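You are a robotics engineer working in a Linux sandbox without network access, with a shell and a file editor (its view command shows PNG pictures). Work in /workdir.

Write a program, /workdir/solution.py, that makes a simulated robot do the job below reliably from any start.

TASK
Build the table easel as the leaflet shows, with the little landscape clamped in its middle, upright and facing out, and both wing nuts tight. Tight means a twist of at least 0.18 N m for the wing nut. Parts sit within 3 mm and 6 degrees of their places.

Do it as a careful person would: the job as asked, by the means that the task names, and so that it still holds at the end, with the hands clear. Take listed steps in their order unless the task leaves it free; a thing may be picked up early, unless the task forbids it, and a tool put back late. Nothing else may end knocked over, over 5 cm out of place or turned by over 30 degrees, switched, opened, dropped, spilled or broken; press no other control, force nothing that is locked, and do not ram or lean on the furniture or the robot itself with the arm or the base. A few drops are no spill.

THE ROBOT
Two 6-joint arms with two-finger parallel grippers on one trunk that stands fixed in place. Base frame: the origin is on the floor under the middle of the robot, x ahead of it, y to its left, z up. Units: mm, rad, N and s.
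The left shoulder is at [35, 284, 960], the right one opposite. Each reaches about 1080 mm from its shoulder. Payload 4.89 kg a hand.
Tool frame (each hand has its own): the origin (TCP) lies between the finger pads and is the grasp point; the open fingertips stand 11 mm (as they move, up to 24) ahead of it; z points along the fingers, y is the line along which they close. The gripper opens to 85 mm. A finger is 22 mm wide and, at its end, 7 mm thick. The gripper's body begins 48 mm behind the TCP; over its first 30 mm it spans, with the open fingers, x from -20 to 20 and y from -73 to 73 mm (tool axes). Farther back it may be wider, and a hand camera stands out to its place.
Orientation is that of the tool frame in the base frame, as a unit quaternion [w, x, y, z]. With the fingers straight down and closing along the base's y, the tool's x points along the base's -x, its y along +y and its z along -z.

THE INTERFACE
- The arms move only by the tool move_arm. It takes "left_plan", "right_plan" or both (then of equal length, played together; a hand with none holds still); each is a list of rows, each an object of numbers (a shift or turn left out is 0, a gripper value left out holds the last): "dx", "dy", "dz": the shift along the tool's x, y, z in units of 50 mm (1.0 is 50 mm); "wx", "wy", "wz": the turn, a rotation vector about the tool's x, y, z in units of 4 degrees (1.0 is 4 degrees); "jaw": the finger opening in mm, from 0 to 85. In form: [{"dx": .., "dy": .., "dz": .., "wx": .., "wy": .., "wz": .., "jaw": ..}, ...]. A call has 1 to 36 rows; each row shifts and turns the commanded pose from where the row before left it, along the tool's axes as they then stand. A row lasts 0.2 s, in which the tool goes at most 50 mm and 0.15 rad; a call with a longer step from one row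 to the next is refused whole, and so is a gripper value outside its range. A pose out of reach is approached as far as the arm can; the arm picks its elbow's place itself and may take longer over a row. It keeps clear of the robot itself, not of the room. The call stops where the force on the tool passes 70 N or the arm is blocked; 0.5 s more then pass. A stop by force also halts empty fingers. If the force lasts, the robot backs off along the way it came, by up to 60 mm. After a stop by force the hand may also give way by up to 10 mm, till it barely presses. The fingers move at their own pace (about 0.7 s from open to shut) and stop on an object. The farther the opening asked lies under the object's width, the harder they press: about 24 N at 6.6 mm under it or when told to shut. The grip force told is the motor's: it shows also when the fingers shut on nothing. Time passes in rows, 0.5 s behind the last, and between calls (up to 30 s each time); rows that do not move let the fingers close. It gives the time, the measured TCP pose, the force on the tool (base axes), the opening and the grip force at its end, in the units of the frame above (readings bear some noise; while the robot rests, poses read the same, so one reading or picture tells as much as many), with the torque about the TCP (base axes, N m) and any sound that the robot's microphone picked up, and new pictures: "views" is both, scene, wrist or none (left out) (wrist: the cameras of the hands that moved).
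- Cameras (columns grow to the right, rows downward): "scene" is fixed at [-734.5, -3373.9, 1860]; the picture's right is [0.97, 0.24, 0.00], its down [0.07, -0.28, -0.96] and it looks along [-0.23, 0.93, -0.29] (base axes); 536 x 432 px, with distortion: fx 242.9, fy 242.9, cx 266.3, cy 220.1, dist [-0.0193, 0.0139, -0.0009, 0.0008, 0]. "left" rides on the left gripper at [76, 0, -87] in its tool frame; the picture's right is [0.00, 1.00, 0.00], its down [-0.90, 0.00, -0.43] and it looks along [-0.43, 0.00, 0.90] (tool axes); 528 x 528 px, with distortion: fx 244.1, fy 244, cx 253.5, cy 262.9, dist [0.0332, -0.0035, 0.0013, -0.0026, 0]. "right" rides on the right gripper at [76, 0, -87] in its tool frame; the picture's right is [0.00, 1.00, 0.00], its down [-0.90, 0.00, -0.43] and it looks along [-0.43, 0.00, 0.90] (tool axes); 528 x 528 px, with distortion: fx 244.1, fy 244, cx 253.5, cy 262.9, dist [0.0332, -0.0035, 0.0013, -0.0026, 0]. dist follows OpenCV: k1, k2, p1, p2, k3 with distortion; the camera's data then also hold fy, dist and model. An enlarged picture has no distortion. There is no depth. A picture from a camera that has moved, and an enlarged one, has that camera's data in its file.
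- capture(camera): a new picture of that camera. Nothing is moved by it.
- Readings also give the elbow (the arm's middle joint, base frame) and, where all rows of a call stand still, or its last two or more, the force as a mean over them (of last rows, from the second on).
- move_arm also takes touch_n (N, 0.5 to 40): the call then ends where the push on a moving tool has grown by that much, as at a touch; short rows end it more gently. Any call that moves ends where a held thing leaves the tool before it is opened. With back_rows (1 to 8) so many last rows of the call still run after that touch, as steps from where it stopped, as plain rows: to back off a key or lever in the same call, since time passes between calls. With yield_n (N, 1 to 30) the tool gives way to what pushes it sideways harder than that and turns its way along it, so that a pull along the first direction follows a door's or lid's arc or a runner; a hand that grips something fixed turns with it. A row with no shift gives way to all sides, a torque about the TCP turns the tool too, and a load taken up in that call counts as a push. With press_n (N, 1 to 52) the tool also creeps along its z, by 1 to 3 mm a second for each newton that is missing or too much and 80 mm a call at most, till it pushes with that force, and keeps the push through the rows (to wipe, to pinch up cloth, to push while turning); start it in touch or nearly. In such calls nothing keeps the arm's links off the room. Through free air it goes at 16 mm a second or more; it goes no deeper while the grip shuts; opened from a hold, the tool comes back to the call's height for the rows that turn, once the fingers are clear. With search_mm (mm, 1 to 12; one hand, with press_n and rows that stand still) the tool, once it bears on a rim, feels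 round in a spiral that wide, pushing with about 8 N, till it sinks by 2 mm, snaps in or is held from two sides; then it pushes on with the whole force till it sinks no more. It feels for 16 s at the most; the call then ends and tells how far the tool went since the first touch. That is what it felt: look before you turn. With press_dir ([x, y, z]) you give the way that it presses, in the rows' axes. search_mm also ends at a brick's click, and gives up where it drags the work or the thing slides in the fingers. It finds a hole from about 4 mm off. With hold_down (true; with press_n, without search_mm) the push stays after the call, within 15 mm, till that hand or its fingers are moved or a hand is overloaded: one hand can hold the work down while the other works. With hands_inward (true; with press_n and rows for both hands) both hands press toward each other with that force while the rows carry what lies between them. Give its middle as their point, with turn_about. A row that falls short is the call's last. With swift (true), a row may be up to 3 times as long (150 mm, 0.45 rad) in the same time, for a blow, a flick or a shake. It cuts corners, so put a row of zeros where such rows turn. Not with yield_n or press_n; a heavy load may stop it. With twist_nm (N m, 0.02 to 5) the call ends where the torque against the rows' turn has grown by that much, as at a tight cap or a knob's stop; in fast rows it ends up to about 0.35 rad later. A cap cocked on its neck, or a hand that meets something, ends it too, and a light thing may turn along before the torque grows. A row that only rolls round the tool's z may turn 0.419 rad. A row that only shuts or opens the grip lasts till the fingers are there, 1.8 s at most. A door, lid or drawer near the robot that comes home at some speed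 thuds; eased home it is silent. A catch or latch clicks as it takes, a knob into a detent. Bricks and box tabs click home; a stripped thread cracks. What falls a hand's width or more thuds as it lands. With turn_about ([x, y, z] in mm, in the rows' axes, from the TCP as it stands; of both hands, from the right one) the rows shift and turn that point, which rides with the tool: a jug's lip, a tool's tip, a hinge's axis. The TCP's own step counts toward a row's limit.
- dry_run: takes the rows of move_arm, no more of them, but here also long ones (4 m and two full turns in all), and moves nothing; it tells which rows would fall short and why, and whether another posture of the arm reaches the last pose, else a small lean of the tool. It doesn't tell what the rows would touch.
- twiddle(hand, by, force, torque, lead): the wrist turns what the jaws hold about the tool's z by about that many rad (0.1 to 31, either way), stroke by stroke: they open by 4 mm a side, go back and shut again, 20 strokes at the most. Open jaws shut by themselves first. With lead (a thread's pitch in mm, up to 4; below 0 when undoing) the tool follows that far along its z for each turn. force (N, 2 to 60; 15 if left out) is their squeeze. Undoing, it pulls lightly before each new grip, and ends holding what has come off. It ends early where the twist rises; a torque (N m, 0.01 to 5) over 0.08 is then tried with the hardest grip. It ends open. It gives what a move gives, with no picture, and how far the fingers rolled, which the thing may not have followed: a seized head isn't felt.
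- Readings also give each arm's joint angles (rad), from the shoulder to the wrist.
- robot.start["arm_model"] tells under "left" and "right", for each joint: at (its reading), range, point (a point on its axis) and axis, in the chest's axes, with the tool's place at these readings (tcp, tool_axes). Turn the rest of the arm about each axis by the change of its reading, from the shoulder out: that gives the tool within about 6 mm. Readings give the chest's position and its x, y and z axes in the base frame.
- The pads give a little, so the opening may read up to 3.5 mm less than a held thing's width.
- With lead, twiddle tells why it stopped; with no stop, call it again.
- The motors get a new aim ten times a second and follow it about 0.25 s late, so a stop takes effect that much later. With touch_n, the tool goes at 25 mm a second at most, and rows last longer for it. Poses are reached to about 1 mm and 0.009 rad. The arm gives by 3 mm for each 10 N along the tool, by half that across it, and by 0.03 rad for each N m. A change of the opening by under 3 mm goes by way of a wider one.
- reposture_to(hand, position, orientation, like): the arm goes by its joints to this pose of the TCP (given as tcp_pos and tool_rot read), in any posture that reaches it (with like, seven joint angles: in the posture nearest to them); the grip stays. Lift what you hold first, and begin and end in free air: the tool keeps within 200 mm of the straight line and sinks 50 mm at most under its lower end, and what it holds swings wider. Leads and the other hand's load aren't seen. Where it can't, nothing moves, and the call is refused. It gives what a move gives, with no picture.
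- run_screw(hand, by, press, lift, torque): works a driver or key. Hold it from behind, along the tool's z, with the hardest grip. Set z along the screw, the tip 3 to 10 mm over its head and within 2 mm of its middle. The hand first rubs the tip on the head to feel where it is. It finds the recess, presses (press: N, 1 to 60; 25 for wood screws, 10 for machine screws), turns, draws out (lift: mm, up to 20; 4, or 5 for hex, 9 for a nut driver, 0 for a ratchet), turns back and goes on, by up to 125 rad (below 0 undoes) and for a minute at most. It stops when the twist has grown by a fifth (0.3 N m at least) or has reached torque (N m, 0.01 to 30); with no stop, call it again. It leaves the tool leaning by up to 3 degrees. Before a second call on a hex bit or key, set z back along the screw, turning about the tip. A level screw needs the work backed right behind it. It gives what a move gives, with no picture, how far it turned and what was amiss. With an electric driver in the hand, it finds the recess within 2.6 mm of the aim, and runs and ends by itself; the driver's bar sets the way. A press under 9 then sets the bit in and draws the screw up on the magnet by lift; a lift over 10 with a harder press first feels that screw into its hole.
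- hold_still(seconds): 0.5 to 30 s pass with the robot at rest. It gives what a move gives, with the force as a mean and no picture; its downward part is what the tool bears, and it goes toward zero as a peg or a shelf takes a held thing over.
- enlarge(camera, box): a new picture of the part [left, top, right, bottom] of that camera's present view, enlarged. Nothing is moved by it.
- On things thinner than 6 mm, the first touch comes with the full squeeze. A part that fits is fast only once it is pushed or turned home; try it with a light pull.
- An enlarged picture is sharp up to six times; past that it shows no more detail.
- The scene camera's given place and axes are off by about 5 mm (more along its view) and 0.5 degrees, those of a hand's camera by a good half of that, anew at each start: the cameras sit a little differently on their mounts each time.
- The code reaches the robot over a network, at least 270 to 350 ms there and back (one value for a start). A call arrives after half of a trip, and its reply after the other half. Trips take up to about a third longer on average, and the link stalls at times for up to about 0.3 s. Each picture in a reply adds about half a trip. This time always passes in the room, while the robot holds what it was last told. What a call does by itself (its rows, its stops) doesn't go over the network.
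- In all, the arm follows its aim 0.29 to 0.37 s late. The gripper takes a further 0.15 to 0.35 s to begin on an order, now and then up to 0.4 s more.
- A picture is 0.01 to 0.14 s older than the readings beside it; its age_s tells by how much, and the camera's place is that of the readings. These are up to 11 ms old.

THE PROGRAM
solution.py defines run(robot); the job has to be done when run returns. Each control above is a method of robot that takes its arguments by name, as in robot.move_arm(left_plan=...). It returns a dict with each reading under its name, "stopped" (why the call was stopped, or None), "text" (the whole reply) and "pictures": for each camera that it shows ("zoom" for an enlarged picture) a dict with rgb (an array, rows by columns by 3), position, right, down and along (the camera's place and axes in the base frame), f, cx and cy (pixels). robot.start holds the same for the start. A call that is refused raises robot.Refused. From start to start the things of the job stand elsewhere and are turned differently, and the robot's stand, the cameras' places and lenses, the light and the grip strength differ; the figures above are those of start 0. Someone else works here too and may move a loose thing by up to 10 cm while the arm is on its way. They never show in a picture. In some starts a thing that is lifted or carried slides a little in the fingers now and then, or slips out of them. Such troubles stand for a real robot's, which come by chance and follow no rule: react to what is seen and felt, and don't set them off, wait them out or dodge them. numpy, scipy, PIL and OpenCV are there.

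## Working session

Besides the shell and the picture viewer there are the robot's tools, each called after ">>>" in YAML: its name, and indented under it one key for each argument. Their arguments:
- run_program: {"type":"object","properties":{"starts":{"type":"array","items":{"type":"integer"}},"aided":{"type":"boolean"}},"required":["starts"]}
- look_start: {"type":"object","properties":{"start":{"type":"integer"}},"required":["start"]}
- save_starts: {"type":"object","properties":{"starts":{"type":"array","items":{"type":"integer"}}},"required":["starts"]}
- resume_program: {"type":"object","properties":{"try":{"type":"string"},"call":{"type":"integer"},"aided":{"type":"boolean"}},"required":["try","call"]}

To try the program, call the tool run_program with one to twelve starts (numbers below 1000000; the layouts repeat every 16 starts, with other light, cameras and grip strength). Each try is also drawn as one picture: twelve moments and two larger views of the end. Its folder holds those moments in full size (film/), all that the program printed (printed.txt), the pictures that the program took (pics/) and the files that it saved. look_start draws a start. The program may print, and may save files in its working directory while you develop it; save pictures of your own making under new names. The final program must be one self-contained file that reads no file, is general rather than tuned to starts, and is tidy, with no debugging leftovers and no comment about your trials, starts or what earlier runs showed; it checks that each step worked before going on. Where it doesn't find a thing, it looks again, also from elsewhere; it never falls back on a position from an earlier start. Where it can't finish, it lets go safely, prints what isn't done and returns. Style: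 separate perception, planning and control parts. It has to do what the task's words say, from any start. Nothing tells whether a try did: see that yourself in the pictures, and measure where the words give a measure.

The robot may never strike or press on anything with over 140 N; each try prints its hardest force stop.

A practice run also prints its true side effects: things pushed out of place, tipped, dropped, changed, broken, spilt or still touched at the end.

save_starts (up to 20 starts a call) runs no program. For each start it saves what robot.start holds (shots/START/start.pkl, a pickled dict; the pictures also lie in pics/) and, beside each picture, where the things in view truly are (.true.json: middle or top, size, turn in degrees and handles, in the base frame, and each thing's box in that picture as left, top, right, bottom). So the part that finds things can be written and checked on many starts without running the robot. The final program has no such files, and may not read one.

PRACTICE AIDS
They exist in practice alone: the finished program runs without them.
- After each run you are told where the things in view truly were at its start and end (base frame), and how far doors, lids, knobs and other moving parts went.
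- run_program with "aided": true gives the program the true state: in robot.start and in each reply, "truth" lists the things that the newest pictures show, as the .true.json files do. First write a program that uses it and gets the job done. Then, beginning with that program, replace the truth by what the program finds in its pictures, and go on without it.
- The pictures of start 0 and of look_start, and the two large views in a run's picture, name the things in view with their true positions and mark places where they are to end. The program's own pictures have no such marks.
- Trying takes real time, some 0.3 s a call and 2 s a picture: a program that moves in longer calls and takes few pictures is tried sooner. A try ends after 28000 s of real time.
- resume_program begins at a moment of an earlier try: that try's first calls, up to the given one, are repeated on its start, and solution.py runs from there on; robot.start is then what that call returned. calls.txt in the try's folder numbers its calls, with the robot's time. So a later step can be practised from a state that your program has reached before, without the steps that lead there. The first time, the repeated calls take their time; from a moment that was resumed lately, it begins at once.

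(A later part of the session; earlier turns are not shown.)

```bash
cd /workdir && cat dev/m2lib.py dev/measure.py dev/mont.py truth_tab.py && python3 truth_tab.py | head -60 && ls runs/007_start1 runs/007_start1/pics && cat runs/007_start1/printed.txt && cat runs/007_start1/calls.txt | cut -c1-200
```

```text
__name__='x'
exec(open('/workdir/dev/measure.py').read())
from scipy.optimize import least_squares
import time
st=pickle.load(open('/workdir/shots/0/start.pkl','rb'))
M={s:Mount(start_tool(st,s),st['pictures'][s]) for s in ('left','right')}
ld=lambda n,r='006_start0': pickle.load(open(f'/workdir/runs/{r}/{n}.pkl','rb'))
def V(names,side,r='006_start0'): return [View(ld(n,r),M[side],85) for n in names]
def on(x,y,yaw,z=720): return shift(x,y,z)@turn('z',yaw)
def joint(items,cal,rounds=4,verbose=True):
    # items: [maker,dims,free keys,pose,views,freedom]; cal: mounts to solve
    poses=[[fit_pose(it[0](it[1]),it[3],[v],freedom_in(np.eye(4),[2.5 if cal else .5]*3,[.4]*3)) for v in it[4]] for it in items]
    for rd in range(rounds):
        rowsJ=[];rowsr=[];rowsw=[];tags=[]
        n=6*len(cal); offs=[]
        for it in items: offs.append(n); n+=it[5].shape[1]+len(it[2])
        for ii,it in enumerate(items):
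            mk,d,keys,pose,views,fr=it; sh=mk(d)
            dP=[]
            for k in keys:
                s2=mk({**d,k:d[k]+1e-3}); dP.append(s2)
            for vi,v in enumerate(views):
                pv=poses[ii][vi] if rd==0 else pose
                e=Edges(sh,pv,v)
                if len(e.points)==0: continue
                o,s=e.match(2.5); w=robust_weights(o,s,e,2.5)
                target=e.pixels+o[:,None]*e.normals
                r=((target-v.pixels(apply(pose,e.points)))*e.normals).sum(1)
                J=np.zeros((len(r),n)); J[:,offs[ii]:offs[ii]+fr.shape[1]]=e.slopes@fr
                if v.mount in cal:
                    T=inv(v.pose)@pose; g=e.pull@T[:3,:3].T; X=apply(T,e.points); c=cal.index(v.mount)*6
                    J[:,c:c+6]=-np.c_[g,np.cross(X,g)*DEG]*5
                eye=apply(inv(pv),v.eye)
                def allp(s):
                    pts=[s.points]
                    for cs,ax,rad in s.rods:
                        sd=unit(np.cross(ax,cs-eye))*rad; pts+=[cs+sd,cs-sd]
                    return np.vstack(pts)
                P0=allp(sh); idx=cKDTree(P0).query(e.points)[1]
                for kk,s2 in enumerate(dP):
                    P2=allp(s2)
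                    if len(P2)!=len(P0): P2=2*P0-allp(mk({**d,keys[kk]:d[keys[kk]]-1e-3}))
                    J[:,offs[ii]+fr.shape[1]+kk]=((P2-P0)[idx]/1e-3*e.pull).sum(1)*3
                rowsJ.append(J);rowsr.append(r);rowsw.append(w);tags.append((ii,vi,np.linalg.norm(e.pull,axis=1).mean()))
        J=np.vstack(rowsJ);r=np.concatenate(rowsr);w=np.concatenate(rowsw)
        x=np.linalg.solve((J.T*w)@J+np.eye(n),(J.T*w)@r)
        for c,m in enumerate(cal): m.correction=m.correction@twist_pose(x[c*6:c*6+6]*5*np.r_[1,1,1,DEG,DEG,DEG])
        for ii,it in enumerate(items):
            k=it[5].shape[1]; it[3]=it[3]@twist_pose(it[5]@x[offs[ii]:offs[ii]+k])
            for kk,key in enumerate(it[2]): it[1][key]+=3*x[offs[ii]+k+kk]
    for m in cal: t=pose_twist(m.correction); print('corr',np.round(t[:3],2),np.round(t[3:]/DEG,3))
    for it in items:
        sh=it[0](it[1])
        print(it[0].__name__,np.round(it[3][:3,3],2),round(heading(it[3]),2),{k:round(float(it[1][k]),2) for k in it[2]})
        for v in it[4]:
            p=fit_pose(sh,it[3],[v],freedom_in(np.eye(4),[1,1,0],[0,0,.3]),search=False); t=pose_twist(inv(it[3])@p)
            print('    view',np.round(t[:2],2),round(t[5]/DEG,2),'agree',round(agreement(sh,it[3],[v]),2),end=';')
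        print()
F4=freedom_in(np.eye(4),[5,5,5],[0,0,2]); F3=freedom_in(np.eye(4),[5,5,0],[0,0,2])
import pickle,sys
for f in ('src/a_geometry.py','dev/shapes_dev.py','src/c_vision.py'): exec(open('/workdir/'+f).read())
sys.path.insert(0,'/workdir/dev'); from mont import mont
def start_tool(st,side):
    m=st['arm_model'][side]; return pose_from_axes(m['tool_axes'],st[side+'_tcp_pos'])
if __name__=='__main__':
  for s in range(0,16,3):
    st=pickle.load(open(f'/workdir/shots/{s}/start.pkl','rb'))
    for side in ('left','right'):
        m=Mount(start_tool(st,side),st['pictures'][side]); p=st['pictures'][side]
        print(s,side,np.round(m.given[:3,3],1),np.round(pose_twist(m.given)[3:]/DEG,2),p['f'],p['cx'],p['cy'],p['rgb'].shape)
def draw(shape,pose,view,blockers=(),im=None,k=1):
    im=view.lens['rgb'][...,::-1].copy() if im is None else im
    e=Edges(shape,pose,view,blockers)
    if len(e.points)==0: return im
    o,s=e.match(1.5)
    for p,oo,ss in zip(e.pixels,o,s):
        cv2.circle(im,tuple(np.rint(p*16).astype(int)),16,(0,255,0) if abs(oo)<1.8 and ss>.2 else (0,0,255),-1,cv2.LINE_AA,4)
    return im
import sys,pickle,cv2,numpy as np,glob,json,os
def load(f):
    if f.endswith('.pkl'): return pickle.load(open(f,'rb'))['rgb'][...,::-1].copy()
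    return cv2.imread(f)
def mont(ims,cols,out,size=528,names=None):
    T=[]
    for k,i in enumerate(ims):
        s=size/max(i.shape[:2]); i=cv2.resize(i,None,fx=s,fy=s,interpolation=cv2.INTER_AREA if s<1 else cv2.INTER_CUBIC)
        t=np.zeros((size,size,3),np.uint8); t[:i.shape[0],:i.shape[1]]=i[:size,:size]
        if names: cv2.putText(t,names[k],(4,16),0,0.55,(255,255,0),1,cv2.LINE_AA)
        T.append(t)
    while len(T)%cols: T.append(np.zeros_like(T[0]))
    cv2.imwrite(out,np.vstack([np.hstack(T[r:r+cols]) for r in range(0,len(T),cols)]))
if __name__=='__main__':
    cols=int(sys.argv[1]); size=int(sys.argv[2]); fs=sys.argv[3:]
    mont([load(f) for f in fs],cols,'/workdir/pics/t.png',size,[os.path.basename(f)[:-4] for f in fs])
import json,glob,pickle
for s in range(16):
    th={}
    for c in ['left','right','scene']:
        for t in json.load(open(f'shots/{s}/pics/000_{c}.true.json'))['things']:
            th[(t['name'],tuple(t['centre']))]=t
    d=pickle.load(open(f'shots/{s}/start.pkl','rb'))
    print('== start',s,'L',d['left_tcp_pos'],'R',d['right_tcp_pos'],'chest',d['chest position'],d['chest axes'][0], 'scene',d['pictures']['scene']['position'])
    for k in sorted(th):
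        t=th[k]
        print('   ',t['name'],t['centre'],t['size'],t['yaw'],t['tilt'])
== start 0 L [623.3, 181.3, 1069.0] R [617.3, -355.3, 1003.4] chest [-0.1, 0.2, 960.1] [1.0, 0.0, 0.0] scene [ -734.5 -3373.9  1860. ]
    brass thumb nut [829.0, -349.0, 735.0] [26.0, 26.0, 15.0] -45.0 0
    brass thumb nut [866.0, -387.0, 735.0] [26.0, 26.0, 15.0] -45.0 0
    dark easel ledge [562.0, -71.0, 735.0] [200.0, 53.0, 30.0] -30.0 0
    easel base [694.0, 40.0, 741.0] [208.0, 180.0, 42.0] -40.0 0
    easel upright [448.0, 138.0, 727.0] [32.0, 14.0, 267.0] -44.0 90
    easel upright [537.0, 112.0, 727.0] [32.0, 14.0, 267.0] -49.0 90
    fibre washer [903.0, -424.0, 739.0] [24.0, 24.0, 4.0] -45.0 0
    fibre washer [938.0, -459.0, 739.0] [24.0, 24.0, 4.0] -45.0 0
    fittings board [885.0, -406.0, 728.0] [200.0, 56.0, 17.0] -45.0 0
    head rail [703.0, -225.0, 727.0] [150.0, 24.0, 14.0] -51.0 0
    leaflet [886.0, 231.0, 853.0] [420.0, 193.0, 265.0] -47.0 0
    little landscape [897.0, -72.0, 791.0] [180.0, 16.0, 130.0] -56.0 0
    orange oil study [965.0, -348.0, 776.0] [150.0, 4.0, 100.0] -45.0 2
    pale easel clamp [802.0, -156.0, 732.0] [150.0, 53.0, 24.0] -43.0 0
    wing nut [898.0, -264.0, 729.0] [39.0, 15.0, 19.0] 57.0 0
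    wing nut [902.0, -197.0, 729.0] [39.0, 15.0, 19.0] 46.0 0
== start 1 L [532.8, 173.9, 1031.8] R [534.7, -274.7, 1063.8] chest [-0.1, 0.2, 960.1] [1.0, 0.0, 0.0] scene [ 1442.6 -2025.5  2182.9]
    brass thumb nut [829.0, -349.0, 735.0] [26.0, 26.0, 15.0] -45.0 0
    dark easel ledge [562.0, -115.0, 735.0] [200.0, 53.0, 30.0] -48.0 0
    easel base [667.0, 28.0, 741.0] [208.0, 180.0, 42.0] -50.0 0
    easel upright [504.0, 182.0, 727.0] [32.0, 14.0, 267.0] -41.0 90
    easel upright [522.0, 99.0, 727.0] [32.0, 14.0, 267.0] -44.0 90
    head rail [748.0, -216.0, 727.0] [150.0, 24.0, 14.0] -44.0 0
    leaflet [896.0, 240.0, 853.0] [420.0, 193.0, 265.0] -39.0 0
    little landscape [864.0, -86.0, 791.0] [180.0, 16.0, 130.0] -42.0 0
    pale easel clamp [847.0, -192.0, 732.0] [150.0, 53.0, 24.0] -47.0 0
    wing nut [694.0, -272.0, 729.0] [39.0, 15.0, 19.0] 174.0 0
    wing nut [827.0, 74.0, 729.0] [39.0, 15.0, 19.0] 33.0 0
== start 2 L [470.1, -63.4, 972.0] R [208.1, -914.6, 1076.8] chest [-0.0, 0.2, 960.2] [1.0, 0.0, 0.0] scene [-2457.  -2043.8  2259.3]
    brass thumb nut [289.0, -886.0, 735.0] [26.0, 26.0, 15.0] -90.0 0
    brass thumb nut [289.0, -833.0, 735.0] [26.0, 26.0, 15.0] -90.0 0
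    dark easel ledge [338.0, -489.0, 735.0] [200.0, 53.0, 30.0] -96.0 0
    easel base [497.0, -467.0, 741.0] [208.0, 180.0, 42.0] -89.0 0
    easel upright [374.0, -327.0, 727.0] [32.0, 14.0, 267.0] -89.0 90
    easel upright [409.0, -229.0, 727.0] [32.0, 14.0, 267.0] -85.0 90
    fibre washer [289.0, -988.0, 739.0] [24.0, 24.0, 4.0] -90.0 0
    fibre washer [289.0, -938.0, 739.0] [24.0, 24.0, 4.0] -90.0 0
    fittings board [289.0, -913.0, 728.0] [200.0, 56.0, 17.0] -90.0 0
    green oil study [422.0, -928.0, 776.0] [150.0, 4.0, 100.0] -90.0 2
    head rail [304.0, -670.0, 727.0] [150.0, 24.0, 14.0] 158.0 0
    little landscape [541.0, -680.0, 791.0] [180.0, 16.0, 130.0] -86.0 0
    orange oil study [386.0, -928.0, 776.0] [150.0, 4.0, 100.0] -90.0 2
    pale easel clamp [424.0, -675.0, 732.0] [150.0, 53.0, 24.0] -90.0 0
    wing nut [294.0, -754.0, 729.0] [39.0, 15.0, 19.0] 170.0 0
    wing nut [471.0, -790.0, 729.0] [39.0, 15.0, 19.0] -48.0 0
== start 3 L [472.3, -43.1, 990.2] R [207.4, -916.4, 1049.0] chest [0.2, 0.0, 960.0] [1.0, -0.0002, 0.0] scene [-2210.1 -2268.   2015.3]
    brass thumb nut [289.0, -936.0, 735.0] [26.0, 26.0, 15.0] -90.0 0
    brass thumb nut [289.0, -883.0, 735.0] [26.0, 26.0, 15.0] -90.0 0
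    dark easel ledge [341.0, -492.0, 735.0] [200.0, 53.0, 30.0] -100.0 0
    easel base [541.0, -512.0, 741.0] [208.0, 180.0, 42.0] 94.0 0
    easel upright [364.0, -264.0, 727.0] [32.0, 14.0, 267.0] -87.0 90
    easel upright [406.0, -341.0, 727.0] [32.0, 14.0, 267.0] -90.0 90
    fibre washer [289.0, -1038.0, 739.0] [24.0, 24.0, 4.0] -90.0 0
    fibre washer [289.0, -988.0, 739.0] [24.0, 24.0, 4.0] -90.0 0
    fittings board [289.0, -963.0, 728.0] [200.0, 56.0, 17.0] -90.0 0
    green oil study [422.0, -978.0, 776.0] [150.0, 4.0, 100.0] -90.0 2
    head rail [311.0, -695.0, 727.0] [150.0, 24.0, 14.0] 86.0 0
    little landscape [547.0, -777.0, 791.0] [180.0, 16.0, 130.0] -72.0 0
    orange oil study [386.0, -978.0, 776.0] [150.0, 4.0, 100.0] -90.0 2
runs/007_start1:
calls.txt
film
film.png
pics
printed.txt
solution.py
survey.pkl

runs/007_start1/pics:
000_left.json
000_left.png
000_right.json
000_right.png
000_scene.json
000_scene.png
004_right.json
004_right.png
008_right.json
008_right.png
011_right.json
011_right.png
013_right.json
013_right.png
016_right.json
016_right.png
017_zoom.json
017_zoom.png
019_right.json
019_right.png
021_zoom.json
021_zoom.png
023_right.json
023_right.png
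024_zoom.json
024_zoom.png
027_right.json
027_right.png
028_zoom.json
028_zoom.png
031_right.json
031_right.png
032_zoom.json
032_zoom.png
033_scene.json
033_scene.png
left [ 399.  570. 1145.] err [1.22 0.25] None
right [ 534. -266. 1075.] err [0.89 0.2 ] None
   tool by picture [-0.44  0.08 -0.01 -0.   -0.09 -0.06]
right [ 318.  -51. 1075.] err [1.26 0.32] None
   tool by picture [-0.26  0.76 -0.04  0.09 -0.11 -0.04]
right [ 533.  165. 1075.] err [2.47 0.4 ] None
   tool by picture [ 0.14  0.6  -0.14  0.02  0.05 -0.05]
right [ 749.  -50. 1075.] err [1.04 0.36] None
   tool by picture [-0.24 -0.01 -0.18  0.02 -0.02 -0.11]
right [ 660.   28. 1136.] err [1.08 0.2 ] None
   tool by picture [-0.14  0.05  0.13 -0.1   0.05 -0.02]
right [ 667.   21. 1057.] err [2.18 0.23] None
   tool by picture [-0.74  0.43 -0.05 -0.02 -0.13 -0.09]
right [ 381.  194. 1062.] err [0.5  0.35] None
   tool by picture [-0.34  0.11 -0.04 -0.08 -0.06 -0.01]
right [ 660.   28. 1057.] err [1.56 0.26] None
   tool by picture [-0.37  0.7  -0.15 -0.08 -0.    0.09]
right [ 667. -303. 1062.] err [1.08 0.49] None
   tool by picture [ 0.02  0.56 -0.13 -0.1   0.02  0.05]
import pickle
class 
1 3.7 s move_arm
2 7.9 s move_arm
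3 8.2 s capture
4 16.8 s move_arm
5 19.1 s move_arm
6 19.4 s capture
7 23.7 s move_arm
8 24.0 s capture
9 28.4 s move_arm
10 28.6 s capture
11 31.1 s move_arm
12 31.3 s capture
13 31.8 s enlarge
14 36.2 s move_arm
15 36.5 s capture
16 36.9 s enlarge
17 40.7 s move_arm
18 41.0 s capture
19 41.5 s enlarge
20 49.6 s move_arm
21 49.9 s capture
22 50.3 s enlarge
23 54.9 s move_arm
24 55.2 s capture
25 55.7 s enlarge
26 56.2 s captureTraceback (most recent call last):
  File "/workdir/truth_tab.py", line 11, in <module>
    print('   ',t['name'],t['centre'],t['size'],t['yaw'],t['tilt'])
    ~~~~~^^^^^^^^^^^^^^^^^^^^^^^^^^^^^^^^^^^^^^^^^^^^^^^^^^^^^^^^^^
BrokenPipeError: [Errno 32] Broken pipe
```

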